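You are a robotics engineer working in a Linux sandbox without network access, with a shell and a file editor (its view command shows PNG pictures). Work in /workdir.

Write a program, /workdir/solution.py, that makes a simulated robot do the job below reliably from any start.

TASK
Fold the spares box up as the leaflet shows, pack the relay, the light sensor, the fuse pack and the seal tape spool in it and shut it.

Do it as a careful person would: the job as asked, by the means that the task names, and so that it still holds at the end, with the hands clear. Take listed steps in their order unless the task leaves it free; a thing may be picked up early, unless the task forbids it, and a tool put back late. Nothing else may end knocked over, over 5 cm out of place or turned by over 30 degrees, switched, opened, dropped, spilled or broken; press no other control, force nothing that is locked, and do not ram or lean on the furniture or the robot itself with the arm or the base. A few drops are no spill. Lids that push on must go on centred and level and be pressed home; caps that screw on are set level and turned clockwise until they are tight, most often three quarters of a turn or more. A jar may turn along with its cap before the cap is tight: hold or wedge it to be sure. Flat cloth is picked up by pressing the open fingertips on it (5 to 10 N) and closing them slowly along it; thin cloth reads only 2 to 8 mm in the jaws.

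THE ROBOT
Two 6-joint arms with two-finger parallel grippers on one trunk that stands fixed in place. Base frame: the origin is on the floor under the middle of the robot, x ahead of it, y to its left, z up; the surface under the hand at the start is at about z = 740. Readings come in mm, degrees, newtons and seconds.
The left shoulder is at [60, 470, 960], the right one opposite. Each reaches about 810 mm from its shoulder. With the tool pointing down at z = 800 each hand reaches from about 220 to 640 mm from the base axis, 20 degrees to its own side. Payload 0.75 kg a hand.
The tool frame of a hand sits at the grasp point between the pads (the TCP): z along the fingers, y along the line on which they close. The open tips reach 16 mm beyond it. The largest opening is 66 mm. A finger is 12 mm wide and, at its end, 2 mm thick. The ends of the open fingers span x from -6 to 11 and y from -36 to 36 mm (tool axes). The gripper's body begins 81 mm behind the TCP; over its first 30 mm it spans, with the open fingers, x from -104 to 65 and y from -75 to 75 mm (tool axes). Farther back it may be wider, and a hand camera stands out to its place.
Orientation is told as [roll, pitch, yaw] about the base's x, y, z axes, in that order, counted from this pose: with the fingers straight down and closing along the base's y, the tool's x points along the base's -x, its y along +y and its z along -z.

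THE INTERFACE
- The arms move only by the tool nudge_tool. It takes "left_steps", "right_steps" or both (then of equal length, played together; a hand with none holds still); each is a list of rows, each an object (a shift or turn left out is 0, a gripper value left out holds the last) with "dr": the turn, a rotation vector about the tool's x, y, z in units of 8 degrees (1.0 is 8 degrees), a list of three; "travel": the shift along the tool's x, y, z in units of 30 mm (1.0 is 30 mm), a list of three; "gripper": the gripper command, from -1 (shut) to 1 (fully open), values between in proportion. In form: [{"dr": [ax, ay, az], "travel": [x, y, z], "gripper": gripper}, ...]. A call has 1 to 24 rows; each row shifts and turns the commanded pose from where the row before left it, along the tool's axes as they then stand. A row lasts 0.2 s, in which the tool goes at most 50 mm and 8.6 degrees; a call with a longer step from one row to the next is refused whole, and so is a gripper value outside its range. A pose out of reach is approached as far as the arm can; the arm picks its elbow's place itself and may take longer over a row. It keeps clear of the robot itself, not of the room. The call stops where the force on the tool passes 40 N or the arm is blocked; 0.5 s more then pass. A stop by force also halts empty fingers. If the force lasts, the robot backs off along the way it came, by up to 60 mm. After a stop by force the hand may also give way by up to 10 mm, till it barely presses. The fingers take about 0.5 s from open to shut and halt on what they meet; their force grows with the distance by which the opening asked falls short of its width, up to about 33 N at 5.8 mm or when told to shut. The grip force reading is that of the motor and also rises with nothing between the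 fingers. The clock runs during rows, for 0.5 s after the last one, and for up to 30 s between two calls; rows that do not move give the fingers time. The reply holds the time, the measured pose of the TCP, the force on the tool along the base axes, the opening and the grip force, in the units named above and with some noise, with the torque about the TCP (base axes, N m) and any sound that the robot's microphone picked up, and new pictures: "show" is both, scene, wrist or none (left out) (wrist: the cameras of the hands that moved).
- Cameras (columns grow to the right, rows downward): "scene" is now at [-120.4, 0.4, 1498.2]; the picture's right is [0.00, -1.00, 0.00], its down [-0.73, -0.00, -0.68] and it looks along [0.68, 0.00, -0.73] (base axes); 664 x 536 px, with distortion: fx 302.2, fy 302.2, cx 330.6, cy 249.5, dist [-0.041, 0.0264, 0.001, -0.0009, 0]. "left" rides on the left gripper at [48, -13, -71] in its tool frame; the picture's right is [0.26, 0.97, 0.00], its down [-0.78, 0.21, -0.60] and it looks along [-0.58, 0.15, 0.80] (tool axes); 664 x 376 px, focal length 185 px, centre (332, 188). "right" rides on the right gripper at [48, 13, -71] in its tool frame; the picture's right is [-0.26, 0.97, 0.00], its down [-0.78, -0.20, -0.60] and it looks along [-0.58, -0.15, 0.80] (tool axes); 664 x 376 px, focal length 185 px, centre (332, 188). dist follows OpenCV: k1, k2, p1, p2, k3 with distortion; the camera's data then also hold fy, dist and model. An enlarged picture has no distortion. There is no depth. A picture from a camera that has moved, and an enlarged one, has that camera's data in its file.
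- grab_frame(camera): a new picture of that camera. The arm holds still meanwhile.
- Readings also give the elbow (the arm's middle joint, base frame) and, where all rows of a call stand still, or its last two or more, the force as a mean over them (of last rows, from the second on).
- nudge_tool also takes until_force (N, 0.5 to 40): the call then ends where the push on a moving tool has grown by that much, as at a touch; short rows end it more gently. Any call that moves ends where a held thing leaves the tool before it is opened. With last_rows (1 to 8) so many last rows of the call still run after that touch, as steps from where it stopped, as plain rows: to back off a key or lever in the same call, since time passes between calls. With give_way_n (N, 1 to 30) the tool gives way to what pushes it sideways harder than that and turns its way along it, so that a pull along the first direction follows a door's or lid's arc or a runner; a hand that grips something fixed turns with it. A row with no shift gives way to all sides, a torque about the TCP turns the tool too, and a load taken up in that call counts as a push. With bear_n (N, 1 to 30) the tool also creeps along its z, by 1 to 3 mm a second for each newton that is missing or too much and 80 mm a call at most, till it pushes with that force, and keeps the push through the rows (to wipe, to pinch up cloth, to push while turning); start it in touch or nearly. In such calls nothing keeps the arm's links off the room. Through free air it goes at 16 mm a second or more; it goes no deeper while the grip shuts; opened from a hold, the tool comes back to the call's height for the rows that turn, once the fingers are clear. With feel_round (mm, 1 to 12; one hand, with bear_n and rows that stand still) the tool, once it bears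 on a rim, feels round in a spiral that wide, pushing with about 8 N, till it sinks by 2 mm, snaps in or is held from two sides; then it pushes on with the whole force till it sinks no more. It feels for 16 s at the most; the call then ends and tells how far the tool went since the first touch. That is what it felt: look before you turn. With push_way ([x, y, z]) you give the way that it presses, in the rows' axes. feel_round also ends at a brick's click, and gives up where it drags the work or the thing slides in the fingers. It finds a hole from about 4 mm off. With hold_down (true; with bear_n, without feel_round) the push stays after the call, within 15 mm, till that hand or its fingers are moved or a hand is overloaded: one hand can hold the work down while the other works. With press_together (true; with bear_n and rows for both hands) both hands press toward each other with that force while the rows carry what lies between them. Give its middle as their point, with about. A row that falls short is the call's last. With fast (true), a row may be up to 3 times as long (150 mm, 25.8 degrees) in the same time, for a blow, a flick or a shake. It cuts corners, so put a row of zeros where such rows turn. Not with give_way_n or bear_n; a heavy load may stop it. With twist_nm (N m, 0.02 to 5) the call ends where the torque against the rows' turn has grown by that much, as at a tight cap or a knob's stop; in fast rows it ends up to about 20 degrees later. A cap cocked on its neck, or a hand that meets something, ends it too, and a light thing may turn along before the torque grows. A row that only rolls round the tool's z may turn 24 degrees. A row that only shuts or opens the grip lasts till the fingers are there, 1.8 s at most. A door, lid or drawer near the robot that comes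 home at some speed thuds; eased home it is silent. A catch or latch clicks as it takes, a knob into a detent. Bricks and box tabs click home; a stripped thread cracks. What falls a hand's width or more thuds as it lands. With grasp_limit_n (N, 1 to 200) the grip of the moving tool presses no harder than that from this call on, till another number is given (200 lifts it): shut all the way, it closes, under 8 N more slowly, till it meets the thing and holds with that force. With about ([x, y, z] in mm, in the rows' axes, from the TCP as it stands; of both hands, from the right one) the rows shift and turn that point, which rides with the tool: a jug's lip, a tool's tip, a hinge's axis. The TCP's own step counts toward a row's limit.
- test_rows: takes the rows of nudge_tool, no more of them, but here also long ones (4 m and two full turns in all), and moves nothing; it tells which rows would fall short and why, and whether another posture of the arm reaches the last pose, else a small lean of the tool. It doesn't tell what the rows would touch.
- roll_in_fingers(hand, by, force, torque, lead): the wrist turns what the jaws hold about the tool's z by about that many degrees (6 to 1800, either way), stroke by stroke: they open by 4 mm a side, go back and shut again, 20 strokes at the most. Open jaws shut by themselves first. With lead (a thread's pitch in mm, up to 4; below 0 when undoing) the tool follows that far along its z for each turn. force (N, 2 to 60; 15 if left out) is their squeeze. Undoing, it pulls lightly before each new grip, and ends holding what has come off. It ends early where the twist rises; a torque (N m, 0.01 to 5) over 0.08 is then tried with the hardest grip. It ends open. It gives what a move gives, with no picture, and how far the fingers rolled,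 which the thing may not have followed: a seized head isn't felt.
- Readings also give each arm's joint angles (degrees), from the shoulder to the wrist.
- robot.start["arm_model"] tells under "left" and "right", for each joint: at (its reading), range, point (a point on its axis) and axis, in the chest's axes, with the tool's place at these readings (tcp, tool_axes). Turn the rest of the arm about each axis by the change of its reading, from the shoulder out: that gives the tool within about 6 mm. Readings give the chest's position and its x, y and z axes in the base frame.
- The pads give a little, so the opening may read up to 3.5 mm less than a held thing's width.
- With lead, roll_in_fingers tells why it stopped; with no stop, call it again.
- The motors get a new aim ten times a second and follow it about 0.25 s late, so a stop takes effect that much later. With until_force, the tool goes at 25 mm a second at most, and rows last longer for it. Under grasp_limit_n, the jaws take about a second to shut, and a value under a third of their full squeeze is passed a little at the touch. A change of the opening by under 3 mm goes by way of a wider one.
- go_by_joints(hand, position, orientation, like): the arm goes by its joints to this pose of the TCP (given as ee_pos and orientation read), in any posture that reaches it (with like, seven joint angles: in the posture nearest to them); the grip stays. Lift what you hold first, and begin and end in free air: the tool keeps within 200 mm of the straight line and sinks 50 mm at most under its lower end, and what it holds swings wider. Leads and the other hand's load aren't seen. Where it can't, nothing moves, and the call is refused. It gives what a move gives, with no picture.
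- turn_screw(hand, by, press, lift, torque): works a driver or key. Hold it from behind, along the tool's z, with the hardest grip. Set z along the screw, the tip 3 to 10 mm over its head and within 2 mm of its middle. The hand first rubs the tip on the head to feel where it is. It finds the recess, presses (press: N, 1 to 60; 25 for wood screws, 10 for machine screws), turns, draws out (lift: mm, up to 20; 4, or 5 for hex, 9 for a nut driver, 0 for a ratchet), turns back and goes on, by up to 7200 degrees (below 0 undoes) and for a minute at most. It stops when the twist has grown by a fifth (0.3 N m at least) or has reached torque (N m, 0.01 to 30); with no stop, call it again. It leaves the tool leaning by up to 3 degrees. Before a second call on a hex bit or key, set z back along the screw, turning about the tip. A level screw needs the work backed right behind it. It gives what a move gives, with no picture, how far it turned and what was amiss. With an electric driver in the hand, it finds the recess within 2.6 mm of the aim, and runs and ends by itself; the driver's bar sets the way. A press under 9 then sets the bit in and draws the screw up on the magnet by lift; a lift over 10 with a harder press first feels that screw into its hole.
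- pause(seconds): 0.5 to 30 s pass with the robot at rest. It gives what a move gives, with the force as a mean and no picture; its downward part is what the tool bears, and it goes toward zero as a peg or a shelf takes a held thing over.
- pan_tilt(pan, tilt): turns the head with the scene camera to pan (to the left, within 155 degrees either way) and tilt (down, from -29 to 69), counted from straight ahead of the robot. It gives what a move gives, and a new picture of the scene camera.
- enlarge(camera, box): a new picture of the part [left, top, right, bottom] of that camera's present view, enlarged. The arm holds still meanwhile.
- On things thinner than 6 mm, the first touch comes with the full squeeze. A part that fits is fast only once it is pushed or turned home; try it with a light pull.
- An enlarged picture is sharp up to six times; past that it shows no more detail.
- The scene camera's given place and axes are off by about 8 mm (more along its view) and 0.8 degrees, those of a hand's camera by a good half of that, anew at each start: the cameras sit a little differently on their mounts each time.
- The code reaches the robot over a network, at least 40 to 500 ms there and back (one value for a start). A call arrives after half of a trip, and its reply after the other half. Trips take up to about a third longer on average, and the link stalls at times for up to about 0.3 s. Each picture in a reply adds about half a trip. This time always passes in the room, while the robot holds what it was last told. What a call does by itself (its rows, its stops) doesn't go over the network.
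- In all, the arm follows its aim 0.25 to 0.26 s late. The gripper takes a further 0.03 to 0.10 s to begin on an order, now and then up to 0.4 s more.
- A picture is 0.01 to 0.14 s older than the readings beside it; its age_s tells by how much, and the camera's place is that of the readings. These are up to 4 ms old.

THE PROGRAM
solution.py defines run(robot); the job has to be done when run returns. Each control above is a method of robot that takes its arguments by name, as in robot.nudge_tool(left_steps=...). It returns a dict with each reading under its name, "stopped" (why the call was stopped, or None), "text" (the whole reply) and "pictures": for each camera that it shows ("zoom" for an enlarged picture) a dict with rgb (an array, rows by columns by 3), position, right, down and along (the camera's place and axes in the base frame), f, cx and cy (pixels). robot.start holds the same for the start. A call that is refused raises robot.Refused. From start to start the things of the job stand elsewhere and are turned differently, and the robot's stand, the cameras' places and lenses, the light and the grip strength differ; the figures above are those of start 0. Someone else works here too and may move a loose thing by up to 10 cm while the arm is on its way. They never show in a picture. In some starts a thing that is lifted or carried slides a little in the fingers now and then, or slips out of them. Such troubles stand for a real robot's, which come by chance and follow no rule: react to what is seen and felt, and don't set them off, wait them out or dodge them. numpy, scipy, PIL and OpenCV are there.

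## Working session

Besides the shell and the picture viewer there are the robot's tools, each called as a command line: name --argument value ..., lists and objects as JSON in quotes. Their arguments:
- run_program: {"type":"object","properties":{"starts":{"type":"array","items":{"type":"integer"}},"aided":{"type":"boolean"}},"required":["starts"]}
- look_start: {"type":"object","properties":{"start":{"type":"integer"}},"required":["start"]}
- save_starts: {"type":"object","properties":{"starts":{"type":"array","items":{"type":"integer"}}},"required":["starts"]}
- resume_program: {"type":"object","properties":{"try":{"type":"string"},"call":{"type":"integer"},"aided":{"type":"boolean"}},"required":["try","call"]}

Start 0 reads:
t: 0.0
left_ee_pos: [386.4, 156.1, 966.4]
left_orientation: [0.9, 0.9, -0.2]
left_contact_force: [-0.5, 0.1, -0.7]
left_wrist_torque: [0.01, -0.03, -0.02]
left_finger_gap: 66.4
left_finger_force: 0.2
left_joint angles: [43.9, 20.8, 0.0, 79.4, 0.0, 81.0, 43.6]
left_elbow: [173.7, 358.2, 1218.4]
right_ee_pos: [311.8, -165.5, 1035.9]
right_orientation: [-0.8, 0.8, 0.2]
right_contact_force: [1.0, -0.4, 0.8]
right_wrist_torque: [0.01, -0.02, -0.03]
right_finger_gap: 66.0
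right_finger_force: 0.0
right_joint angles: [50.3, 7.7, 0.0, 84.8, 0.1, 88.6, 50.0]
right_elbow: [125.3, -392.9, 1249.5]
chest position: [-0.1, -0.0, 960.1]
chest axes: [[1.0, 0.0, 0.0], [0.0, 1.0, 0.0], [0.0, 0.0, 1.0]]
head pan, tilt: [0.2, 47.2]
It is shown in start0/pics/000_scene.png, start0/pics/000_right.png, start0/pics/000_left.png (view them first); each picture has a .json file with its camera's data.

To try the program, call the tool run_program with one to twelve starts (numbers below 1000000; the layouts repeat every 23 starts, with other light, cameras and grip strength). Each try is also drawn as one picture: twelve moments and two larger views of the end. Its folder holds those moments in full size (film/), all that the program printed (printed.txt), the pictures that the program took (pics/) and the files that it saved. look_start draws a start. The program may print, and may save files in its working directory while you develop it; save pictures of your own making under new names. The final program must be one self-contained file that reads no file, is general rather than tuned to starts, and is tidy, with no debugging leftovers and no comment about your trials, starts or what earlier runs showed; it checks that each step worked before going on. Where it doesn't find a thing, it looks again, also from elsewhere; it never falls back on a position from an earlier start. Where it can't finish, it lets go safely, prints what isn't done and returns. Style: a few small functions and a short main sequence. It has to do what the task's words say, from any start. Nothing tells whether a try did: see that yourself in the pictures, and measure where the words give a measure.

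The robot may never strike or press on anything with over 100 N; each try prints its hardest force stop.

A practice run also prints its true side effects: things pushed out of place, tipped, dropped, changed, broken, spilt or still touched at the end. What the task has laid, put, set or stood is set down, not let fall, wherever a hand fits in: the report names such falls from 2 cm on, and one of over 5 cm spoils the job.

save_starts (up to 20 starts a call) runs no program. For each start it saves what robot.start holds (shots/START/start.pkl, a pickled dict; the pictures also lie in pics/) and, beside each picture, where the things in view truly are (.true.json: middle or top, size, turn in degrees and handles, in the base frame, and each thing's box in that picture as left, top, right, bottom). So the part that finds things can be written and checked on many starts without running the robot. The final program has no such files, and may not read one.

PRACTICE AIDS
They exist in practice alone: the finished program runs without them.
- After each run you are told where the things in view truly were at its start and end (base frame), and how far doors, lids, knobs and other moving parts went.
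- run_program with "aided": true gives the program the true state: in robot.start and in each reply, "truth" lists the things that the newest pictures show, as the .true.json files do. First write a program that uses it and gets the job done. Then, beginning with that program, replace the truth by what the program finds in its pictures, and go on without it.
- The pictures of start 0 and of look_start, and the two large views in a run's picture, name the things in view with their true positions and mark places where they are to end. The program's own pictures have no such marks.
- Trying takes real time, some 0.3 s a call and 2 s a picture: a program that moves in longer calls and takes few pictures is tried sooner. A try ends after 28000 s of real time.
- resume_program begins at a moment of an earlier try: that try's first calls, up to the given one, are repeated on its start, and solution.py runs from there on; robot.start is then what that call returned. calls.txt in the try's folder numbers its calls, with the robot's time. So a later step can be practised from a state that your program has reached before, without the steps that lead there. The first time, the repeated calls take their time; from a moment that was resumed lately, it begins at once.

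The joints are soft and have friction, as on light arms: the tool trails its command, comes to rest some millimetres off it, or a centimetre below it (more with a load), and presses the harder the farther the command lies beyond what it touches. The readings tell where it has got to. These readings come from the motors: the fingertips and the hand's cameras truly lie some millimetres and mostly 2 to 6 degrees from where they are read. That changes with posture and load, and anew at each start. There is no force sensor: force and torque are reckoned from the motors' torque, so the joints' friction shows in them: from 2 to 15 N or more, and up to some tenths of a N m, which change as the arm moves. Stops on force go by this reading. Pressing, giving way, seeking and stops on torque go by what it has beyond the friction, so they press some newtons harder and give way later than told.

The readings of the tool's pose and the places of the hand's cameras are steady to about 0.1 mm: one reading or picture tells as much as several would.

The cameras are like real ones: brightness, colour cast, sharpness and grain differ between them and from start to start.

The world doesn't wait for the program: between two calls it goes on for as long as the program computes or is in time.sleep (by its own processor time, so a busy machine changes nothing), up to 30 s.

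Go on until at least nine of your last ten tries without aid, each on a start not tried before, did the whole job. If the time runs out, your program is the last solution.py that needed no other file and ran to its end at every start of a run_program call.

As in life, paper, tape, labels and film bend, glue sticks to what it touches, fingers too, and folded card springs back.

```bash
cd /workdir; ls -laR . | head -50; cat start0/pics/*.json; nproc; free -g; python3 -c "import cv2, scipy, numpy; print(cv2.__version__, scipy.__version__, numpy.__version__)"; pip list 2>/dev/null
```

```text
.:
total 16
drwxr-xr-x  4 agent agent 4096 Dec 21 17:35 .
drwxr-xr-x 22 root  root  4096 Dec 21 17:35 ..
drwxr-xr-x  2 agent agent 4096 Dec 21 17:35 pics
drwxr-xr-x  3 agent agent 4096 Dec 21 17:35 start0

./pics:
total 8
drwxr-xr-x 2 agent agent 4096 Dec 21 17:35 .
drwxr-xr-x 4 agent agent 4096 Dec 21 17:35 ..

./start0:
total 12
drwxr-xr-x 3 agent agent 4096 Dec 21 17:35 .
drwxr-xr-x 4 agent agent 4096 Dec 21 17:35 ..
drwxr-xr-x 2 agent agent 4096 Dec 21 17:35 pics

./start0/pics:
total 1020
drwxr-xr-x 2 agent agent   4096 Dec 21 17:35 .
drwxr-xr-x 3 agent agent   4096 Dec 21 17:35 ..
-rw-r--r-- 1 agent agent    196 Jan  1  1970 000_left.json
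-rw-r--r-- 1 agent agent 298092 Jan  1  1970 000_left.png
-rw-r--r-- 1 agent agent    198 Jan  1  1970 000_right.json
-rw-r--r-- 1 agent agent 310385 Jan  1  1970 000_right.png
-rw-r--r-- 1 agent agent    267 Jan  1  1970 000_scene.json
-rw-r--r-- 1 agent agent 412281 Jan  1  1970 000_scene.png
{"position": [338.9, 142.5, 1037.2], "right": [-0.2525, 0.9674, 0.0181], "down": [0.7857, 0.1942, 0.5872], "along": [0.5646, 0.1625, -0.8092], "f": 185.4, "cx": 332.0, "cy": 188.0, "age_s": 0.094}{"position": [265.7, -152.6, 1106.4], "right": [0.2509, 0.9679, -0.0172], "down": [0.7848, -0.1929, 0.589], "along": [0.5667, -0.1612, -0.8079], "f": 185.4, "cx": 332.0, "cy": 188.0, "age_s": 0.093}{"position": [-120.4, 0.4, 1498.2], "right": [0.0036, -1.0, 0.0], "down": [-0.7343, -0.0026, -0.6788], "along": [0.6788, 0.0024, -0.7343], "f": 302.2, "cx": 330.6, "cy": 249.5, "fy": 302.2, "dist": [-0.041, 0.0264, 0.001, -0.0009, 0], "model": "radial", "age_s": 0.1}2
               total        used        free      shared  buff/cache   available
Mem:               3           0           3           0           0           3
Swap:              0           0           0
4.12.0 1.16.1 2.3.5
```

View /workdir/start0/pics/000_scene.png

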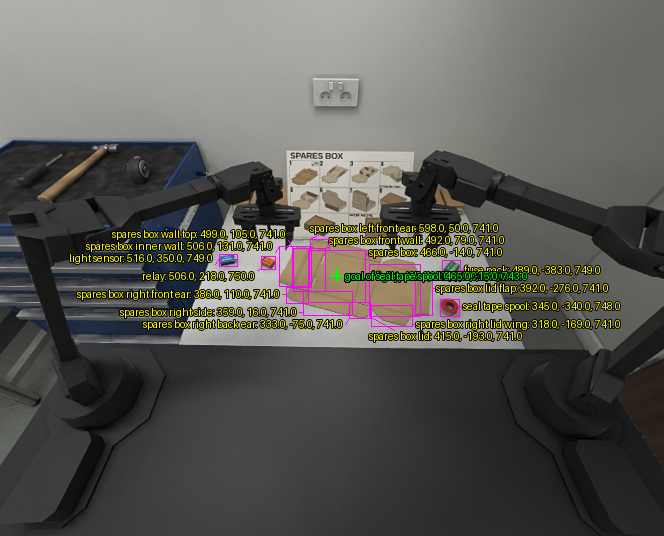

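View /workdir/start0/pics/000_right.png

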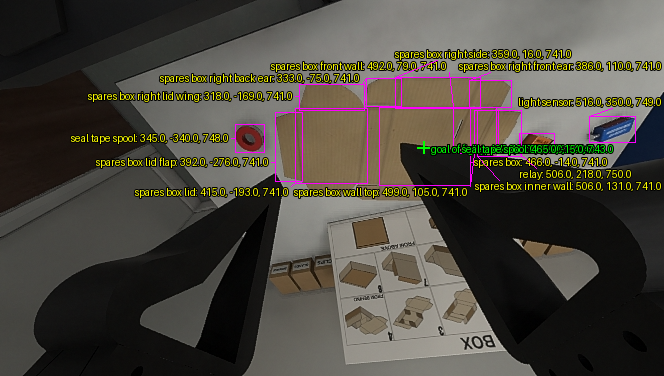

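View /workdir/start0/pics/000_left.png

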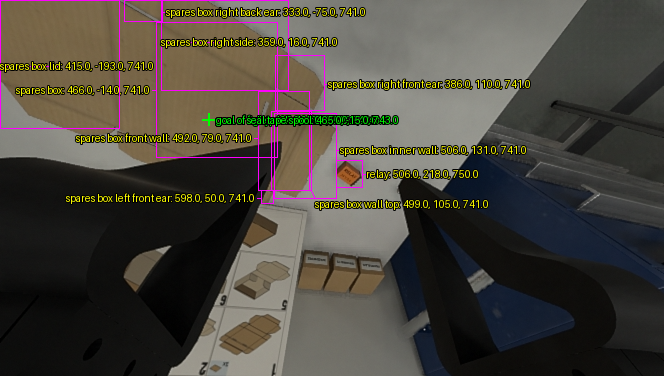

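save_starts --starts '[0,1,2,3,4,5,6,7,8,9,10,11,12,13,14,15,16,17,18,19]'

```text
shots/0: start.pkl, pics/000_scene.true.json, pics/000_right.true.json, pics/000_left.true.json
shots/1: start.pkl, pics/000_scene.true.json, pics/000_right.true.json, pics/000_left.true.json
shots/2: start.pkl, pics/000_scene.true.json, pics/000_right.true.json, pics/000_left.true.json
shots/3: start.pkl, pics/000_scene.true.json, pics/000_right.true.json, pics/000_left.true.json
shots/4: start.pkl, pics/000_scene.true.json, pics/000_right.true.json, pics/000_left.true.json
shots/5: start.pkl, pics/000_scene.true.json, pics/000_right.true.json, pics/000_left.true.json
shots/6: start.pkl, pics/000_scene.true.json, pics/000_right.true.json, pics/000_left.true.json
shots/7: start.pkl, pics/000_scene.true.json, pics/000_right.true.json, pics/000_left.true.json
shots/8: start.pkl, pics/000_scene.true.json, pics/000_right.true.json, pics/000_left.true.json
shots/9: start.pkl, pics/000_scene.true.json, pics/000_right.true.json, pics/000_left.true.json
shots/10: start.pkl, pics/000_scene.true.json, pics/000_right.true.json, pics/000_left.true.json
shots/11: start.pkl, pics/000_scene.true.json, pics/000_right.true.json, pics/000_left.true.json
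shots/12: start.pkl, pics/000_scene.true.json, pics/000_right.true.json, pics/000_left.true.json
shots/13: start.pkl, pics/000_scene.true.json, pics/000_right.true.json, pics/000_left.true.json
shots/14: start.pkl, pics/000_scene.true.json, pics/000_right.true.json, pics/000_left.true.json
shots/15: start.pkl, pics/000_scene.true.json, pics/000_right.true.json, pics/000_left.true.json
shots/16: start.pkl, pics/000_scene.true.json, pics/000_right.true.json, pics/000_left.true.json
shots/17: start.pkl, pics/000_scene.true.json, pics/000_right.true.json, pics/000_left.true.json
shots/18: start.pkl, pics/000_scene.true.json, pics/000_right.true.json, pics/000_left.true.json
shots/19: start.pkl, pics/000_scene.true.json, pics/000_right.true.json, pics/000_left.true.json
```

```bash
cd /workdir; cat > solution.py <<'EOF'
import numpy as np, pickle
def run(robot):
    print(robot.start.keys())
    for k,v in robot.start.items():
        if k!='pictures': print(k, v)
    r=robot.nudge_tool(left_steps=[{"travel":[0,1.5,-0.4]}]*4, right_steps=[{"travel":[0,-1.5,0]}]*4, show="scene")
    print(r['text'])
    print(r.keys())
    r=robot.enlarge(camera="scene", box=[275,140,425,260])
    print(r['text'])
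    r=robot.enlarge(camera="scene", box=[280,145,355,205])
    r=robot.enlarge(camera="scene", box=[345,145,420,205])
    r=robot.enlarge(camera="scene", box=[280,185,355,245])
    r=robot.enlarge(camera="scene", box=[345,185,420,245])
    r=robot.enlarge(camera="scene", box=[260,215,460,345])
    print({k:v for k,v in r['pictures']['zoom'].items() if k!='rgb'})
EOF
```

```text
(no output)
```

run_program --starts '[0]' --aided true

```text
start 0: the program ran to its end; ended at 5 s after 7 calls; force stops 0; side effects: none; picture: runs/002_start0/film.png
truly, at the start (base frame, mm): spares box middle [466.0, -14.0, 741.0], turned 164.0 degrees; relay middle [506.0, 218.0, 750.0], turned 64.0 degrees; spares box inside top [465.0, -15.0, 743.0], turned 164.0 degrees; light sensor middle [516.0, 350.0, 749.0], turned -75.0 degrees; fuse pack middle [489.0, -383.0, 749.0], turned 138.0 degrees; seal tape spool middle [345.0, -340.0, 748.0], turned 47.0 degrees; spares box right front ear middle [386.0, 110.0, 741.0], turned to -0.0 degrees (shut 90.0, open 0.0); spares box inner wall middle [506.0, 131.0, 741.0], turned to 0.0 degrees (shut 90.0, open 0.0); spares box wall top middle [499.0, 105.0, 741.0], turned to -0.0 degrees (shut 90.0, open 0.0); spares box front wall middle [492.0, 79.0, 741.0], turned to -0.0 degrees (shut 90.0, open 0.0); spares box right side middle [359.0, 16.0, 741.0], turned to 0.0 degrees (shut 90.0, open 0.0); spares box right lid wing middle [318.0, -169.0, 741.0], turned to 0.0 degrees (shut 90.0, open 0.0); spares box right back ear middle [333.0, -75.0, 741.0], turned to 0.0 degrees (shut 90.0, open 0.0); spares box lid middle [415.0, -193.0, 741.0], turned to -0.0 degrees (shut 90.0, open 0.0); spares box left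 front ear middle [598.0, 50.0, 741.0], turned to -0.0 degrees (shut 90.0, open 0.0); spares box lid flap middle [392.0, -276.0, 741.0], turned to 0.0 degrees (shut 90.0, open 0.0)
truly, at the end (base frame, mm): spares box middle [466.0, -14.0, 741.0], turned 164.0 degrees; relay middle [506.0, 218.0, 750.0], turned 64.0 degrees; spares box inside top [465.0, -15.0, 743.0], turned 164.0 degrees; light sensor middle [516.0, 350.0, 749.0], turned -75.0 degrees; fuse pack middle [489.0, -383.0, 749.0], turned 138.0 degrees; seal tape spool middle [345.0, -340.0, 748.0], turned 47.0 degrees; spares box lid flap middle [392.0, -276.0, 741.0], turned to 0.0 degrees (shut 90.0, open 0.0); spares box right lid wing middle [318.0, -169.0, 741.0], turned to 0.0 degrees (shut 90.0, open 0.0); spares box lid middle [415.0, -193.0, 741.0], turned to -0.0 degrees (shut 90.0, open 0.0); spares box right front ear middle [386.0, 110.0, 741.0], turned to -0.0 degrees (shut 90.0, open 0.0); spares box inner wall middle [506.0, 131.0, 741.0], turned to 0.0 degrees (shut 90.0, open 0.0); spares box wall top middle [499.0, 105.0, 741.0], turned to -0.0 degrees (shut 90.0, open 0.0); spares box left lid wing middle [511.0, -223.0, 741.0], turned to 0.0 degrees (shut 90.0, open 0.0); spares box front wall middle [492.0, 79.0, 741.0], turned to -0.0 degrees (shut 90.0, open 0.0); spares box right back ear middle [333.0, -75.0, 741.0], turned to 0.0 degrees (shut 90.0, open 0.0); spares box back wall middle [440.0, -106.0, 741.0], turned to -0.0 degrees (shut 90.0, open 0.0)
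truly, parts that move: spares box right front ear turns from 90 (shut) to 0 (open) degrees: -0 at the start, -0 to -0 on the way, -0 at the end; spares box inner wall turns from 90 (shut) to 0 (open) degrees: 0 at the start, 0 to 0 on the way, 0 at the end; spares box wall top turns from 90 (shut) to 0 (open) degrees: -0 at the start, -0 to -0 on the way, -0 at the end; spares box front wall turns from 90 (shut) to 0 (open) degrees: -0 at the start, -0 to -0 on the way, -0 at the end; spares box right side turns from 90 (shut) to 0 (open) degrees: 0 at the start, 0 to 0 on the way, 0 at the end; spares box right lid wing turns from 90 (shut) to 0 (open) degrees: 0 at the start, 0 to 0 on the way, 0 at the end; spares box right back ear turns from 90 (shut) to 0 (open) degrees: 0 at the start, 0 to 0 on the way, 0 at the end; spares box lid turns from 90 (shut) to 0 (open) degrees: -0 at the start, -0 to -0 on the way, -0 at the end
6.7, 156.0, 6.3], 'tool_axes': [[-0.9999, 0.0039, 0.0158], [0.0042, 0.9999, 0.015], [-0.0157, 0.015, -0.9998]]}, 'right': {'at': [50.33, 7.74, 0.0, 84.85, 0.12, 88.56, 50.03], 'range': [[-175.0, 175.0], [-104.0, 70.0], [0.0, 0.0], [2.0, 178.0], [-175.0, 175.0], [-105.0, 126.0], [-175.0, 175.0]], 'point': [[60.0, -470.0, -48.1], [60.0, -470.0, 0.0], [60.0, -470.0, 0.0], [123.5, -393.5, 289.2], [251.0, -239.7, 280.2], [314.8, -162.8, 275.7], [313.3, -164.3, 170.9]], 'axis': [[0.0, 0.0, 1.0], [-0.7698, 0.6383, 0.0], [0.0, 0.0, 0.0], [-0.7698, 0.6383, 0.0], [0.6377, 0.769, -0.0452], [-0.7697, 0.6384, 0.002], [-0.0144, -0.0142, -0.9998]], 'slides': [False, False, False, False, False, False, False], 'tcp': [312.0, -165.6, 76.0], 'tool_axes': [[-0.9999, -0.0043, 0.0137], [-0.0045, 0.9999, -0.0142], [-0.0136, -0.0142, -0.9998]]}}
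t: 1.6
left_ee_pos: [389.9, 332.3, 1014.7]
left_orientation: [0.4, 1.0, 0.0]
left_contact_force: [1.8, -1.1, 0.5]
left_wrist_torque: [-0.01, -0.05, 0.04]
left_finger_gap: 66.4
left_finger_force: 0.1
left_joint angles: [22.6, 1.0, 0.0, 97.6, 0.0, 82.6, 22.6]
left_elbow: [119.5, 445.7, 1259.4]
right_ee_pos: [313.1, -341.9, 1037.9]
right_orientation: [-0.3, 0.7, 0.2]
right_contact_force: [1.9, 0.6, 0.7]
right_wrist_torque: [-0.03, -0.01, -0.01]
right_finger_gap: 66.0
right_finger_force: 0.0
right_joint angles: [26.8, -13.5, 0.0, 108.9, 0.1, 85.5, 26.6]
right_elbow: [48.4, -476.9, 1267.0]
left joints allow a turn about the tool's z of: [190.0, -150.0]
right joints allow a turn about the tool's z of: [150.0, -200.0]
chest position: [-0.1, -0.0, 960.1]
chest axes: [[1.0, 0.0, 0.0], [0.0, 1.0, 0.0], [0.0, 0.0, 1.0]]
head pan, tilt: [0.2, 47.2]
dict_keys(['stopped', 'text', 't', 'left_ee_pos', 'left_orientation', 'left_contact_force', 'left_wrist_torque', 'left_finger_gap', 'left_finger_force', 'left_joint angles', 'left_elbow', 'right_ee_pos', 'right_orientation', 'right_contact_force', 'right_wrist_torque', 'right_finger_gap', 'right_finger_force', 'right_joint angles', 'right_elbow', "left joints allow a turn about the tool's z of", "right joints allow a turn about the tool's z of", 'chest position', 'chest axes', 'head pan, tilt', 'truth', 'pictures'])
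4.39 times; it has an f, cx and cy of its own
{'position': array([-1.2040e+02,  4.0000e-01,  1.4982e+03]), 'right': array([ 0.0036, -1.    ,  0.    ]), 'down': array([-0.7343, -0.0026, -0.6788]), 'along': array([ 0.6788,  0.0024, -0.7343]), 'f': 994.7, 'cx': 233.3, 'cy': 166.9, 'age_s': 0.102}
```

```bash
cd /workdir; ls -R runs/002_start0 | head -50; cat runs/002_start0/printed.txt | head -40; cat runs/002_start0/calls.txt; cat shots/0/pics/000_scene.true.json
```

```text
runs/002_start0:
calls.txt
film
film.png
pics
printed.txt
solution.py

runs/002_start0/film:
00_0s.png
01_0s.png
02_0s.png
03_2s.png
04_2s.png
05_2s.png
06_2s.png
07_2s.png
08_2s.png
09_5s.png
10_5s.png
11_5s.png

runs/002_start0/pics:
000_left.json
000_left.png
000_right.json
000_right.png
000_scene.json
000_scene.png
001_scene.json
001_scene.png
002_zoom.json
002_zoom.png
003_zoom.json
003_zoom.png
004_zoom.json
004_zoom.png
005_zoom.json
005_zoom.png
006_zoom.json
006_zoom.png
007_zoom.json
007_zoom.png
dict_keys(['stopped', 'text', 't', 'left_ee_pos', 'left_orientation', 'left_contact_force', 'left_wrist_torque', 'left_finger_gap', 'left_finger_force', 'left_joint angles', 'left_elbow', 'right_ee_pos', 'right_orientation', 'right_contact_force', 'right_wrist_torque', 'right_finger_gap', 'right_finger_force', 'right_joint angles', 'right_elbow', 'chest position', 'chest axes', 'head pan, tilt', 'truth', 'pictures', 'arm_model'])
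stopped None
text t: 0.0
left_ee_pos: [386.4, 156.1, 966.4]
left_orientation: [0.9, 0.9, -0.2]
left_contact_force: [-0.5, 0.1, -0.7]
left_wrist_torque: [0.01, -0.03, -0.02]
left_finger_gap: 66.4
left_finger_force: 0.2
left_joint angles: [43.9, 20.8, 0.0, 79.4, 0.0, 81.0, 43.6]
left_elbow: [173.7, 358.2, 1218.4]
right_ee_pos: [311.8, -165.5, 1035.9]
right_orientation: [-0.8, 0.8, 0.2]
right_contact_force: [1.0, -0.4, 0.8]
right_wrist_torque: [0.01, -0.02, -0.03]
right_finger_gap: 66.0
right_finger_force: 0.0
right_joint angles: [50.3, 7.7, 0.0, 84.8, 0.1, 88.6, 50.0]
right_elbow: [125.3, -392.9, 1249.5]
chest position: [-0.1, -0.0, 960.1]
chest axes: [[1.0, 0.0, 0.0], [0.0, 1.0, 0.0], [0.0, 0.0, 1.0]]
head pan, tilt: [0.2, 47.2]
t 0.0
left_ee_pos [386.4, 156.1, 966.4]
left_orientation [0.9, 0.9, -0.2]
left_contact_force [-0.5, 0.1, -0.7]
left_wrist_torque [0.01, -0.03, -0.02]
left_finger_gap 66.4
left_finger_force 0.2
left_joint angles [43.9, 20.8, 0.0, 79.4, 0.0, 81.0, 43.6]
left_elbow [173.7, 358.2, 1218.4]
right_ee_pos [311.8, -165.5, 1035.9]
right_orientation [-0.8, 0.8, 0.2]
right_contact_force [1.0, -0.4, 0.8]
right_wrist_torque [0.01, -0.02, -0.03]
right_finger_gap 66.0
right_finger_force 0.0
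right_joint angles [50.3, 7.7, 0.0, 84.8, 0.1, 88.6, 50.0]
right_elbow [125.3, -392.9, 1249.5]
chest position [-0.1, -0.0, 960.1]
1 1.6 s nudge_tool
2 2.2 s enlarge
3 2.7 s enlarge
4 3.2 s enlarge
5 3.7 s enlarge
6 4.2 s enlarge
7 4.7 s enlarge
{"time_s": 0.0, "things": [{"name": "spares box", "centre": [466.0, -14.0, 741.0], "size": [173.0, 143.0, 3.0], "yaw": 164.0, "tilt": 0, "foot_top_z": [740.0, 743.0], "box": [308, 250, 365, 302]}, {"name": "relay", "centre": [506.0, 218.0, 750.0], "size": [43.0, 27.0, 21.0], "yaw": 64.0, "tilt": 0, "foot_top_z": [740.0, 761.0], "box": [261, 256, 275, 269]}, {"name": "spares box inside", "top": [465.0, -15.0, 743.0], "size": [146.0, 106.0], "yaw": 164.0}, {"name": "light sensor", "centre": [516.0, 350.0, 749.0], "size": [55.0, 30.0, 18.0], "yaw": -75.0, "tilt": 0, "foot_top_z": [740.0, 758.0], "box": [219, 254, 237, 266]}, {"name": "fuse pack", "centre": [489.0, -383.0, 749.0], "size": [50.0, 32.0, 19.0], "yaw": 138.0, "tilt": 0, "foot_top_z": [740.0, 759.0], "box": [442, 260, 460, 277]}, {"name": "seal tape spool", "centre": [345.0, -340.0, 748.0], "size": [50.0, 50.0, 17.0], "yaw": 47.0, "tilt": 0, "foot_top_z": [740.0, 757.0], "box": [440, 299, 459, 316]}, {"name": "spares box right front ear", "centre": [386.0, 110.0, 741.0], "handles": [[396.0, 131.0, 741.0]], "moves": "turns", "axis": [0.96, -0.27, 0.0], "pivot": [377.0, 82.0, 741.0], "now": -0.0, "shut_open": [90.0, 0.0], "box": [286, 287, 308, 303]}, {"name": "spares box inner wall", "centre": [506.0, 131.0, 741.0], "handles": [[510.0, 146.0, 741.0]], "moves": "turns", "axis": [0.96, -0.27, 0.0], "pivot": [500.0, 108.0, 741.0], "now": 0.0, "shut_open": [90.0, 0.0], "box": [279, 246, 309, 286]}, {"name": "spares box wall top", "centre": [499.0, 105.0, 741.0], "moves": "turns",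 "axis": [0.96, -0.27, 0.0], "pivot": [498.0, 102.0, 741.0], "now": -0.0, "shut_open": [90.0, 0.0], "box": [292, 248, 311, 287]}, {"name": "spares box front wall", "centre": [492.0, 79.0, 741.0], "moves": "turns", "axis": [0.96, -0.27, 0.0], "pivot": [485.0, 55.0, 741.0], "now": -0.0, "shut_open": [90.0, 0.0], "box": [293, 248, 325, 291]}, {"name": "spares box right side", "centre": [359.0, 16.0, 741.0], "moves": "turns", "axis": [0.27, 0.96, 0.0], "pivot": [382.0, 10.0, 741.0], "now": 0.0, "shut_open": [90.0, 0.0], "box": [303, 291, 352, 315]}, {"name": "spares box right lid wing", "centre": [318.0, -169.0, 741.0], "handles": [[301.0, -175.0, 741.0]], "moves": "turns", "axis": [0.27, 0.96, 0.0], "pivot": [336.0, -171.0, 741.0], "now": 0.0, "shut_open": [90.0, 0.0], "box": [371, 305, 412, 326]}, {"name": "spares box right back ear", "centre": [333.0, -75.0, 741.0], "handles": [[332.0, -96.0, 741.0]], "moves": "turns", "axis": [-0.96, 0.27, 0.0], "pivot": [340.0, -49.0, 741.0], "now": 0.0, "shut_open": [90.0, 0.0], "box": [349, 302, 370, 318]}, {"name": "spares box lid", "centre": [415.0, -193.0, 741.0], "moves": "turns", "axis": [-0.96, 0.27, 0.0], "pivot": [433.0, -129.0, 741.0], "now": -0.0, "shut_open": [90.0, 0.0], "box": [369, 264, 420, 316]}, {"name": "spares box left front ear", "centre": [598.0, 50.0, 741.0], "handles": [[595.0, 75.0, 741.0]], "moves": "turns", "axis": [0.96, -0.27, 0.0], "pivot": [591.0, 22.0, 741.0], "now": -0.0, "shut_open": [90.0, 0.0], "box": [310, 239, 329, 250]}, {"name": "spares box lid flap", "centre": [392.0, -276.0, 741.0], "handles": [[388.0, -287.0, 741.0]], "moves": "turns", "axis": [-0.96, 0.27, 0.0], "pivot": [397.0, -257.0, 741.0], "now": 0.0, "shut_open": [90.0, 0.0], "box": [415, 274, 432, 315]}]}
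```

View /workdir/runs/002_start0/pics/002_zoom.png

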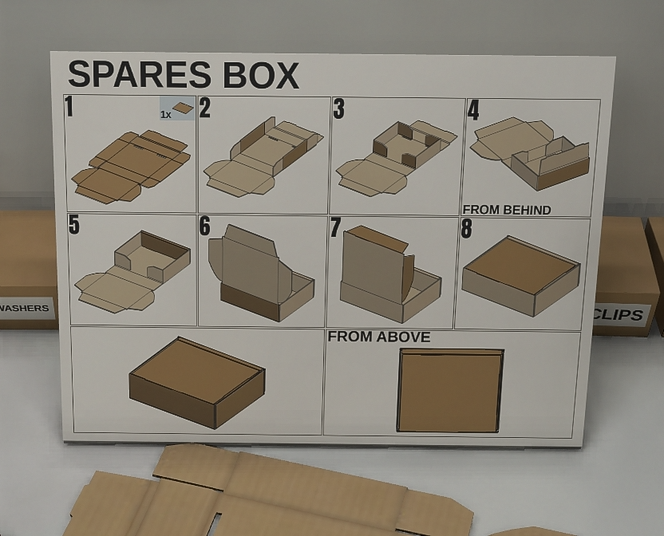

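View /workdir/runs/002_start0/pics/003_zoom.png

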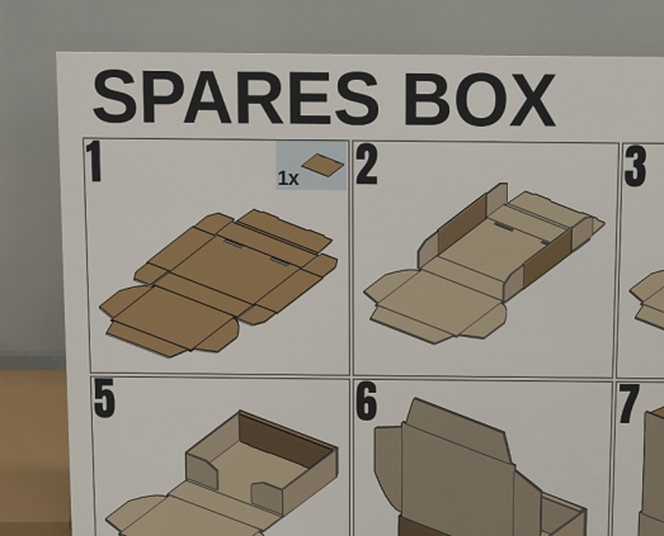

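View /workdir/runs/002_start0/pics/004_zoom.png

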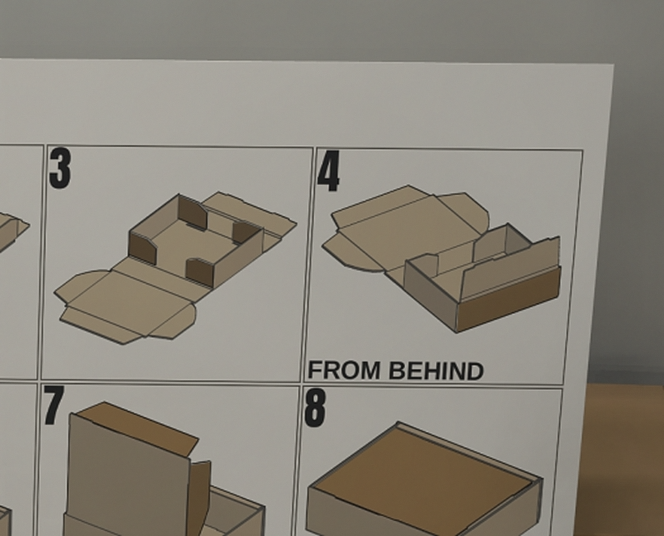

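View /workdir/runs/002_start0/pics/007_zoom.png

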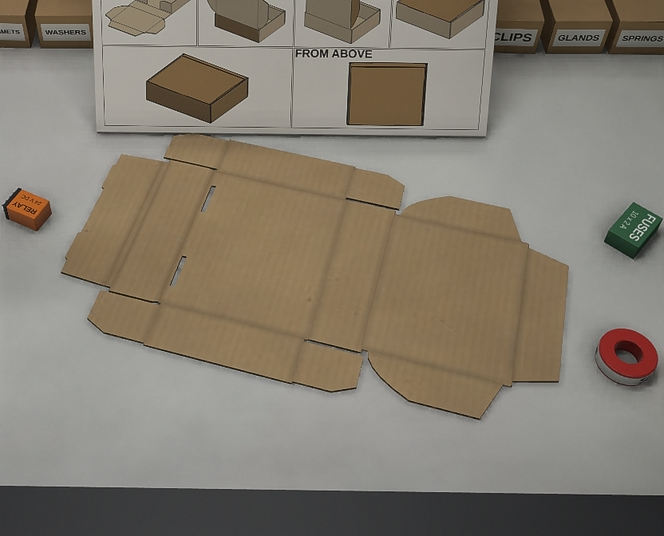

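View /workdir/runs/002_start0/film.png

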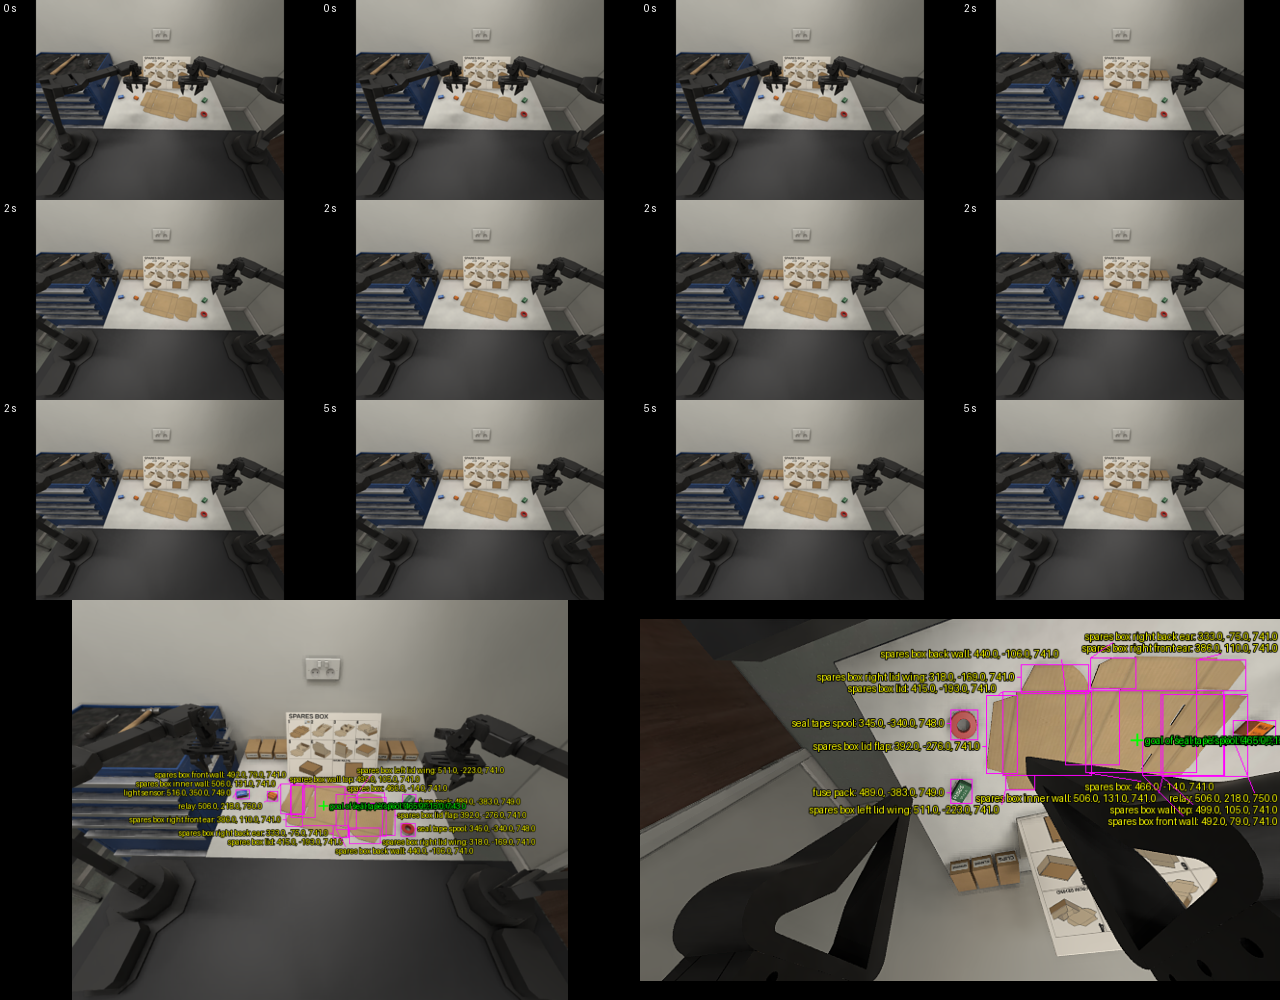

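```bash
cd /workdir; cat > ov.py <<'EOF'
import json,glob,pickle,numpy as np
from PIL import Image
ims=[]
for s in range(20):
    d=pickle.load(open(f'shots/{s}/start.pkl','rb'))
    T={}
    for c in ['scene','left','right']:
        for t in json.load(open(f'shots/{s}/pics/000_{c}.true.json'))['things']: T[t['name']]=t
    print(s, d['chest position'], d['head pan, tilt'], d['pictures']['scene']['position'], d['pictures']['scene']['f'], d['left_ee_pos'], d['right_ee_pos'])
    for n,t in T.items():
        if not n.startswith('spares box ') or n.endswith('inside'): print('    ',n,t.get('centre',t.get('top')),t['size'],t['yaw'])
    im=Image.fromarray(d['pictures']['scene']['rgb']).crop((170,130,500,380)).resize((495,375),Image.LANCZOS)
    ims.append(im)
for k in range(2):
    W=Image.new('RGB',(495*4,375*3))
    for i,im in enumerate(ims[k*12:k*12+12]): W.paste(im,((i%4)*495,(i//4)*375))
    W.save(f'pics/ov{k}.png')
EOF
python3 ov.py
```

```text
0 [-0.1, -0.0, 960.1] [0.2, 47.2] [-1.2040e+02  4.0000e-01  1.4982e+03] 302.2 [386.4, 156.1, 966.4] [311.8, -165.5, 1035.9]
     spares box [466.0, -14.0, 741.0] [173.0, 143.0, 3.0] 164.0
     relay [506.0, 218.0, 750.0] [43.0, 27.0, 21.0] 64.0
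     spares box inside [465.0, -15.0, 743.0] [146.0, 106.0] 164.0
     light sensor [516.0, 350.0, 749.0] [55.0, 30.0, 18.0] -75.0
     fuse pack [489.0, -383.0, 749.0] [50.0, 32.0, 19.0] 138.0
     seal tape spool [345.0, -340.0, 748.0] [50.0, 50.0, 17.0] 47.0
1 [0.1, 0.1, 959.9] [4.5, 47.3] [-120.8    6.7 1498.1] 366.1 [335.4, 113.0, 1019.3] [371.9, -188.6, 993.4]
     spares box [460.0, -54.0, 741.0] [173.0, 143.0, 3.0] -157.0
     relay [669.0, 371.0, 750.0] [43.0, 27.0, 21.0] 37.0
     spares box inside [460.0, -55.0, 743.0] [146.0, 106.0] -157.0
     light sensor [434.0, 329.0, 749.0] [55.0, 30.0, 18.0] -173.0
     fuse pack [682.0, -374.0, 749.0] [50.0, 32.0, 19.0] 170.0
     seal tape spool [372.0, -359.0, 748.0] [50.0, 50.0, 17.0] -41.0
2 [0.1, -0.2, 959.9] [2.0, 56.7] [-131.     2.6 1484.7] 279.4 [387.5, 154.5, 977.9] [400.5, -111.4, 963.6]
     spares box [457.0, 67.0, 741.0] [173.0, 143.0, 3.0] 166.0
     relay [401.0, 311.0, 750.0] [43.0, 27.0, 21.0] -75.0
     spares box inside [457.0, 66.0, 743.0] [146.0, 106.0] 166.0
     light sensor [487.0, 387.0, 749.0] [55.0, 30.0, 18.0] 1.0
     fuse pack [388.0, -372.0, 749.0] [50.0, 32.0, 19.0] -128.0
     seal tape spool [557.0, -294.0, 748.0] [50.0, 50.0, 17.0] -43.0
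3 [-0.1, 0.0, 960.0] [6.8, 54.0] [-128.2    9.3 1488.4] 331.2 [333.1, 118.8, 1021.8] [400.9, -245.6, 1037.2]
     spares box [408.0, -30.0, 741.0] [173.0, 143.0, 3.0] 7.0
     relay [418.0, 323.0, 750.0] [43.0, 27.0, 21.0] -177.0
     spares box inside [408.0, -28.0, 743.0] [146.0, 106.0] 7.0
     light sensor [662.0, 258.0, 749.0] [55.0, 30.0, 18.0] 22.0
     fuse pack [433.0, -308.0, 749.0] [50.0, 32.0, 19.0] 10.0
     seal tape spool [562.0, -346.0, 748.0] [50.0, 50.0, 17.0] 73.0
4 [0.1, 0.1, 960.0] [-7.6, 44.3] [-118.4  -11.8 1502.7] 320.0 [343.2, 83.7, 995.3] [387.4, -218.5, 995.8]
     spares box [431.0, -57.0, 741.0] [173.0, 143.0, 3.0] 143.0
     relay [568.0, 263.0, 750.0] [43.0, 27.0, 21.0] 136.0
     spares box inside [430.0, -58.0, 743.0] [146.0, 106.0] 143.0
     light sensor [529.0, 327.0, 749.0] [55.0, 30.0, 18.0] -22.0
     fuse pack [594.0, -271.0, 749.0] [50.0, 32.0, 19.0] 169.0
     seal tape spool [383.0, -414.0, 748.0] [50.0, 50.0, 17.0] -24.0
5 [-0.1, 0.0, 959.9] [-11.1, 46.7] [-121.6  -16.8 1499. ] 301.1 [324.8, 140.5, 1033.2] [329.7, -126.2, 1019.7]
     spares box [423.0, 49.0, 741.0] [173.0, 143.0, 3.0] 173.0
     relay [259.0, 255.0, 750.0] [43.0, 27.0, 21.0] 104.0
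     spares box inside [423.0, 47.0, 743.0] [146.0, 106.0] 173.0
     light sensor [550.0, 319.0, 749.0] [55.0, 30.0, 18.0] -127.0
     fuse pack [306.0, -318.0, 749.0] [50.0, 32.0, 19.0] 38.0
     seal tape spool [436.0, -391.0, 748.0] [50.0, 50.0, 17.0] -22.0
6 [0.0, 0.0, 959.9] [-11.5, 49.9] [-124.8  -16.7 1494.2] 318.3 [275.9, 88.5, 1061.6] [422.4, -227.9, 971.5]
     spares box [439.0, -125.0, 741.0] [173.0, 143.0, 3.0] 156.0
     relay [328.0, 253.0, 750.0] [43.0, 27.0, 21.0] 129.0
     spares box inside [439.0, -127.0, 743.0] [146.0, 106.0] 156.0
     light sensor [509.0, 300.0, 749.0] [55.0, 30.0, 18.0] 53.0
     fuse pack [642.0, -409.0, 749.0] [50.0, 32.0, 19.0] -171.0
     seal tape spool [527.0, -374.0, 748.0] [50.0, 50.0, 17.0] -13.0
7 [-0.0, 0.0, 960.1] [0.4, 55.9] [-1.3000e+02  5.0000e-01  1.4858e+03] 331.1 [325.9, 137.5, 1002.3] [317.9, -155.4, 1044.9]
     spares box [415.0, -57.0, 741.0] [173.0, 143.0, 3.0] -163.0
     relay [479.0, 344.0, 750.0] [43.0, 27.0, 21.0] -91.0
     spares box inside [415.0, -59.0, 743.0] [146.0, 106.0] -163.0
     light sensor [326.0, 323.0, 749.0] [55.0, 30.0, 18.0] -82.0
     fuse pack [364.0, -365.0, 749.0] [50.0, 32.0, 19.0] 154.0
     seal tape spool [501.0, -415.0, 748.0] [50.0, 50.0, 17.0] -161.0
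8 [0.2, -0.1, 959.9] [-12.6, 60.7] [-137.7  -15.5 1479.6] 268.5 [319.3, 151.8, 1051.5] [269.8, -104.1, 1069.3]
     spares box [437.0, 13.0, 741.0] [173.0, 143.0, 3.0] 144.0
     relay [442.0, 285.0, 750.0] [43.0, 27.0, 21.0] -103.0
     spares box inside [436.0, 11.0, 743.0] [146.0, 106.0] 144.0
     light sensor [508.0, 362.0, 749.0] [55.0, 30.0, 18.0] 4.0
     fuse pack [405.0, -330.0, 749.0] [50.0, 32.0, 19.0] -114.0
     seal tape spool [586.0, -300.0, 748.0] [50.0, 50.0, 17.0] -44.0
9 [-0.2, 0.1, 960.0] [5.5, 39.4] [-113.9    8.9 1510.5] 316.2 [362.3, 208.7, 1027.6] [392.6, -139.4, 975.2]
     spares box [469.0, 86.0, 741.0] [173.0, 143.0, 3.0] 149.0
     relay [366.0, 324.0, 750.0] [43.0, 27.0, 21.0] 112.0
     spares box inside [468.0, 84.0, 743.0] [146.0, 106.0] 149.0
     light sensor [654.0, 343.0, 749.0] [55.0, 30.0, 18.0] 145.0
     fuse pack [595.0, -365.0, 749.0] [50.0, 32.0, 19.0] -83.0
     seal tape spool [375.0, -349.0, 748.0] [50.0, 50.0, 17.0] 9.0
10 [0.0, -0.2, 960.1] [-3.7, 57.4] [-132.    -4.9 1483.8] 336.3 [393.9, 138.1, 965.0] [415.2, -240.2, 1017.3]
     spares box [433.0, -15.0, 741.0] [173.0, 143.0, 3.0] -148.0
     relay [362.0, 213.0, 750.0] [43.0, 27.0, 21.0] -139.0
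     spares box inside [434.0, -16.0, 743.0] [146.0, 106.0] -148.0
     light sensor [464.0, 378.0, 749.0] [55.0, 30.0, 18.0] -33.0
     fuse pack [479.0, -332.0, 749.0] [50.0, 32.0, 19.0] 163.0
     seal tape spool [385.0, -316.0, 748.0] [50.0, 50.0, 17.0] 149.0
11 [-0.0, -0.1, 960.0] [-9.6, 49.4] [-123.8  -14.1 1494.9] 293.8 [339.0, 97.1, 968.5] [332.2, -118.7, 1025.1]
     spares box [414.0, 5.0, 741.0] [173.0, 143.0, 3.0] 163.0
     relay [508.0, 255.0, 750.0] [43.0, 27.0, 21.0] 112.0
     spares box inside [414.0, 3.0, 743.0] [146.0, 106.0] 163.0
     light sensor [640.0, 257.0, 749.0] [55.0, 30.0, 18.0] -124.0
     fuse pack [353.0, -353.0, 749.0] [50.0, 32.0, 19.0] -75.0
     seal tape spool [621.0, -285.0, 748.0] [50.0, 50.0, 17.0] 146.0
12 [-0.1, 0.0, 960.0] [-9.4, 51.1] [-125.6  -13.5 1492.5] 356.1 [323.3, 144.3, 1007.4] [319.4, -151.4, 1026.9]
     spares box [407.0, 50.0, 741.0] [173.0, 143.0, 3.0] -162.0
     relay [303.0, 290.0, 750.0] [43.0, 27.0, 21.0] 164.0
     spares box inside [407.0, 49.0, 743.0] [146.0, 106.0] -162.0
     light sensor [389.0, 335.0, 749.0] [55.0, 30.0, 18.0] -69.0
     fuse pack [549.0, -311.0, 749.0] [50.0, 32.0, 19.0] -9.0
     seal tape spool [321.0, -372.0, 748.0] [50.0, 50.0, 17.0] 14.0
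13 [-0.0, -0.0, 960.0] [0.4, 53.2] [-1.2680e+02  5.0000e-01  1.4896e+03] 356.4 [401.6, 252.6, 1022.3] [322.2, -144.2, 1038.4]
     spares box [413.0, 71.0, 741.0] [173.0, 143.0, 3.0] 158.0
     relay [401.0, 355.0, 750.0] [43.0, 27.0, 21.0] 63.0
     spares box inside [412.0, 70.0, 743.0] [146.0, 106.0] 158.0
     light sensor [482.0, 299.0, 749.0] [55.0, 30.0, 18.0] -78.0
     fuse pack [361.0, -273.0, 749.0] [50.0, 32.0, 19.0] 26.0
     seal tape spool [518.0, -309.0, 748.0] [50.0, 50.0, 17.0] -46.0
14 [-0.0, -0.1, 960.2] [9.6, 60.0] [-136.1   11.9 1480.5] 298.3 [315.2, 162.0, 1059.9] [275.1, -89.3, 1059.9]
     spares box [441.0, 60.0, 741.0] [173.0, 143.0, 3.0] -172.0
     relay [364.0, 315.0, 750.0] [43.0, 27.0, 21.0] -6.0
     spares box inside [441.0, 58.0, 743.0] [146.0, 106.0] -172.0
     light sensor [571.0, 279.0, 749.0] [55.0, 30.0, 18.0] 104.0
     fuse pack [523.0, -368.0, 749.0] [50.0, 32.0, 19.0] -173.0
     seal tape spool [412.0, -331.0, 748.0] [50.0, 50.0, 17.0] -111.0
15 [0.0, -0.0, 960.0] [-3.2, 43.8] [-117.4   -4.9 1503.4] 309.2 [331.2, 123.5, 1024.2] [353.1, -223.7, 1025.0]
     spares box [408.0, -40.0, 741.0] [173.0, 143.0, 3.0] -152.0
     relay [467.0, 246.0, 750.0] [43.0, 27.0, 21.0] -125.0
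     spares box inside [409.0, -41.0, 743.0] [146.0, 106.0] -152.0
     light sensor [611.0, 371.0, 749.0] [55.0, 30.0, 18.0] 123.0
     fuse pack [330.0, -331.0, 749.0] [50.0, 32.0, 19.0] 8.0
     seal tape spool [582.0, -360.0, 748.0] [50.0, 50.0, 17.0] 39.0
16 [-0.1, -0.1, 960.0] [2.9, 50.2] [-123.6    4.3 1493.9] 300.0 [376.7, 180.3, 966.8] [277.7, -80.2, 1056.8]
     spares box [453.0, 89.0, 741.0] [173.0, 143.0, 3.0] 168.0
     relay [302.0, 342.0, 750.0] [43.0, 27.0, 21.0] -121.0
     spares box inside [453.0, 87.0, 743.0] [146.0, 106.0] 168.0
     light sensor [267.0, 260.0, 749.0] [55.0, 30.0, 18.0] 42.0
     fuse pack [407.0, -278.0, 749.0] [50.0, 32.0, 19.0] 84.0
     seal tape spool [479.0, -380.0, 748.0] [50.0, 50.0, 17.0] -108.0
17 [0.1, -0.1, 959.9] [6.9, 42.3] [-116.6   11.  1505.8] 314.4 [314.9, 162.6, 1041.1] [413.9, -768.7, 936.4]
     spares box [448.0, 21.0, 741.0] [173.0, 143.0, 3.0] -159.0
     relay [523.0, 423.0, 750.0] [43.0, 27.0, 21.0] 92.0
     spares box inside [448.0, 19.0, 743.0] [146.0, 106.0] -159.0
     light sensor [561.0, 229.0, 749.0] [55.0, 30.0, 18.0] 103.0
     fuse pack [667.0, -216.0, 749.0] [50.0, 32.0, 19.0] 149.0
     seal tape spool [640.0, -307.0, 748.0] [50.0, 50.0, 17.0] 106.0
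18 [0.0, -0.0, 959.9] [-12.8, 58.6] [-135.2  -16.3 1482.2] 297.7 [338.1, 101.9, 1009.8] [383.8, -223.0, 969.0]
     spares box [378.0, -135.0, 741.0] [173.0, 143.0, 3.0] 34.0
     relay [360.0, 236.0, 750.0] [43.0, 27.0, 21.0] 7.0
     spares box inside [377.0, -134.0, 743.0] [146.0, 106.0] 34.0
     light sensor [615.0, 314.0, 749.0] [55.0, 30.0, 18.0] 77.0
     fuse pack [635.0, -327.0, 749.0] [50.0, 32.0, 19.0] 28.0
     seal tape spool [370.0, -454.0, 748.0] [50.0, 50.0, 17.0] 42.0
19 [-0.1, -0.0, 960.0] [4.0, 47.2] [-120.5    6.  1498.3] 342.6 [378.1, 177.2, 978.2] [263.9, -118.3, 1074.3]
     spares box [421.0, 35.0, 741.0] [173.0, 143.0, 3.0] 173.0
     relay [395.0, 363.0, 750.0] [43.0, 27.0, 21.0] -28.0
     spares box inside [421.0, 33.0, 743.0] [146.0, 106.0] 173.0
     light sensor [548.0, 375.0, 749.0] [55.0, 30.0, 18.0] -155.0
     fuse pack [286.0, -350.0, 749.0] [50.0, 32.0, 19.0] 38.0
     seal tape spool [447.0, -420.0, 748.0] [50.0, 50.0, 17.0] -107.0
```

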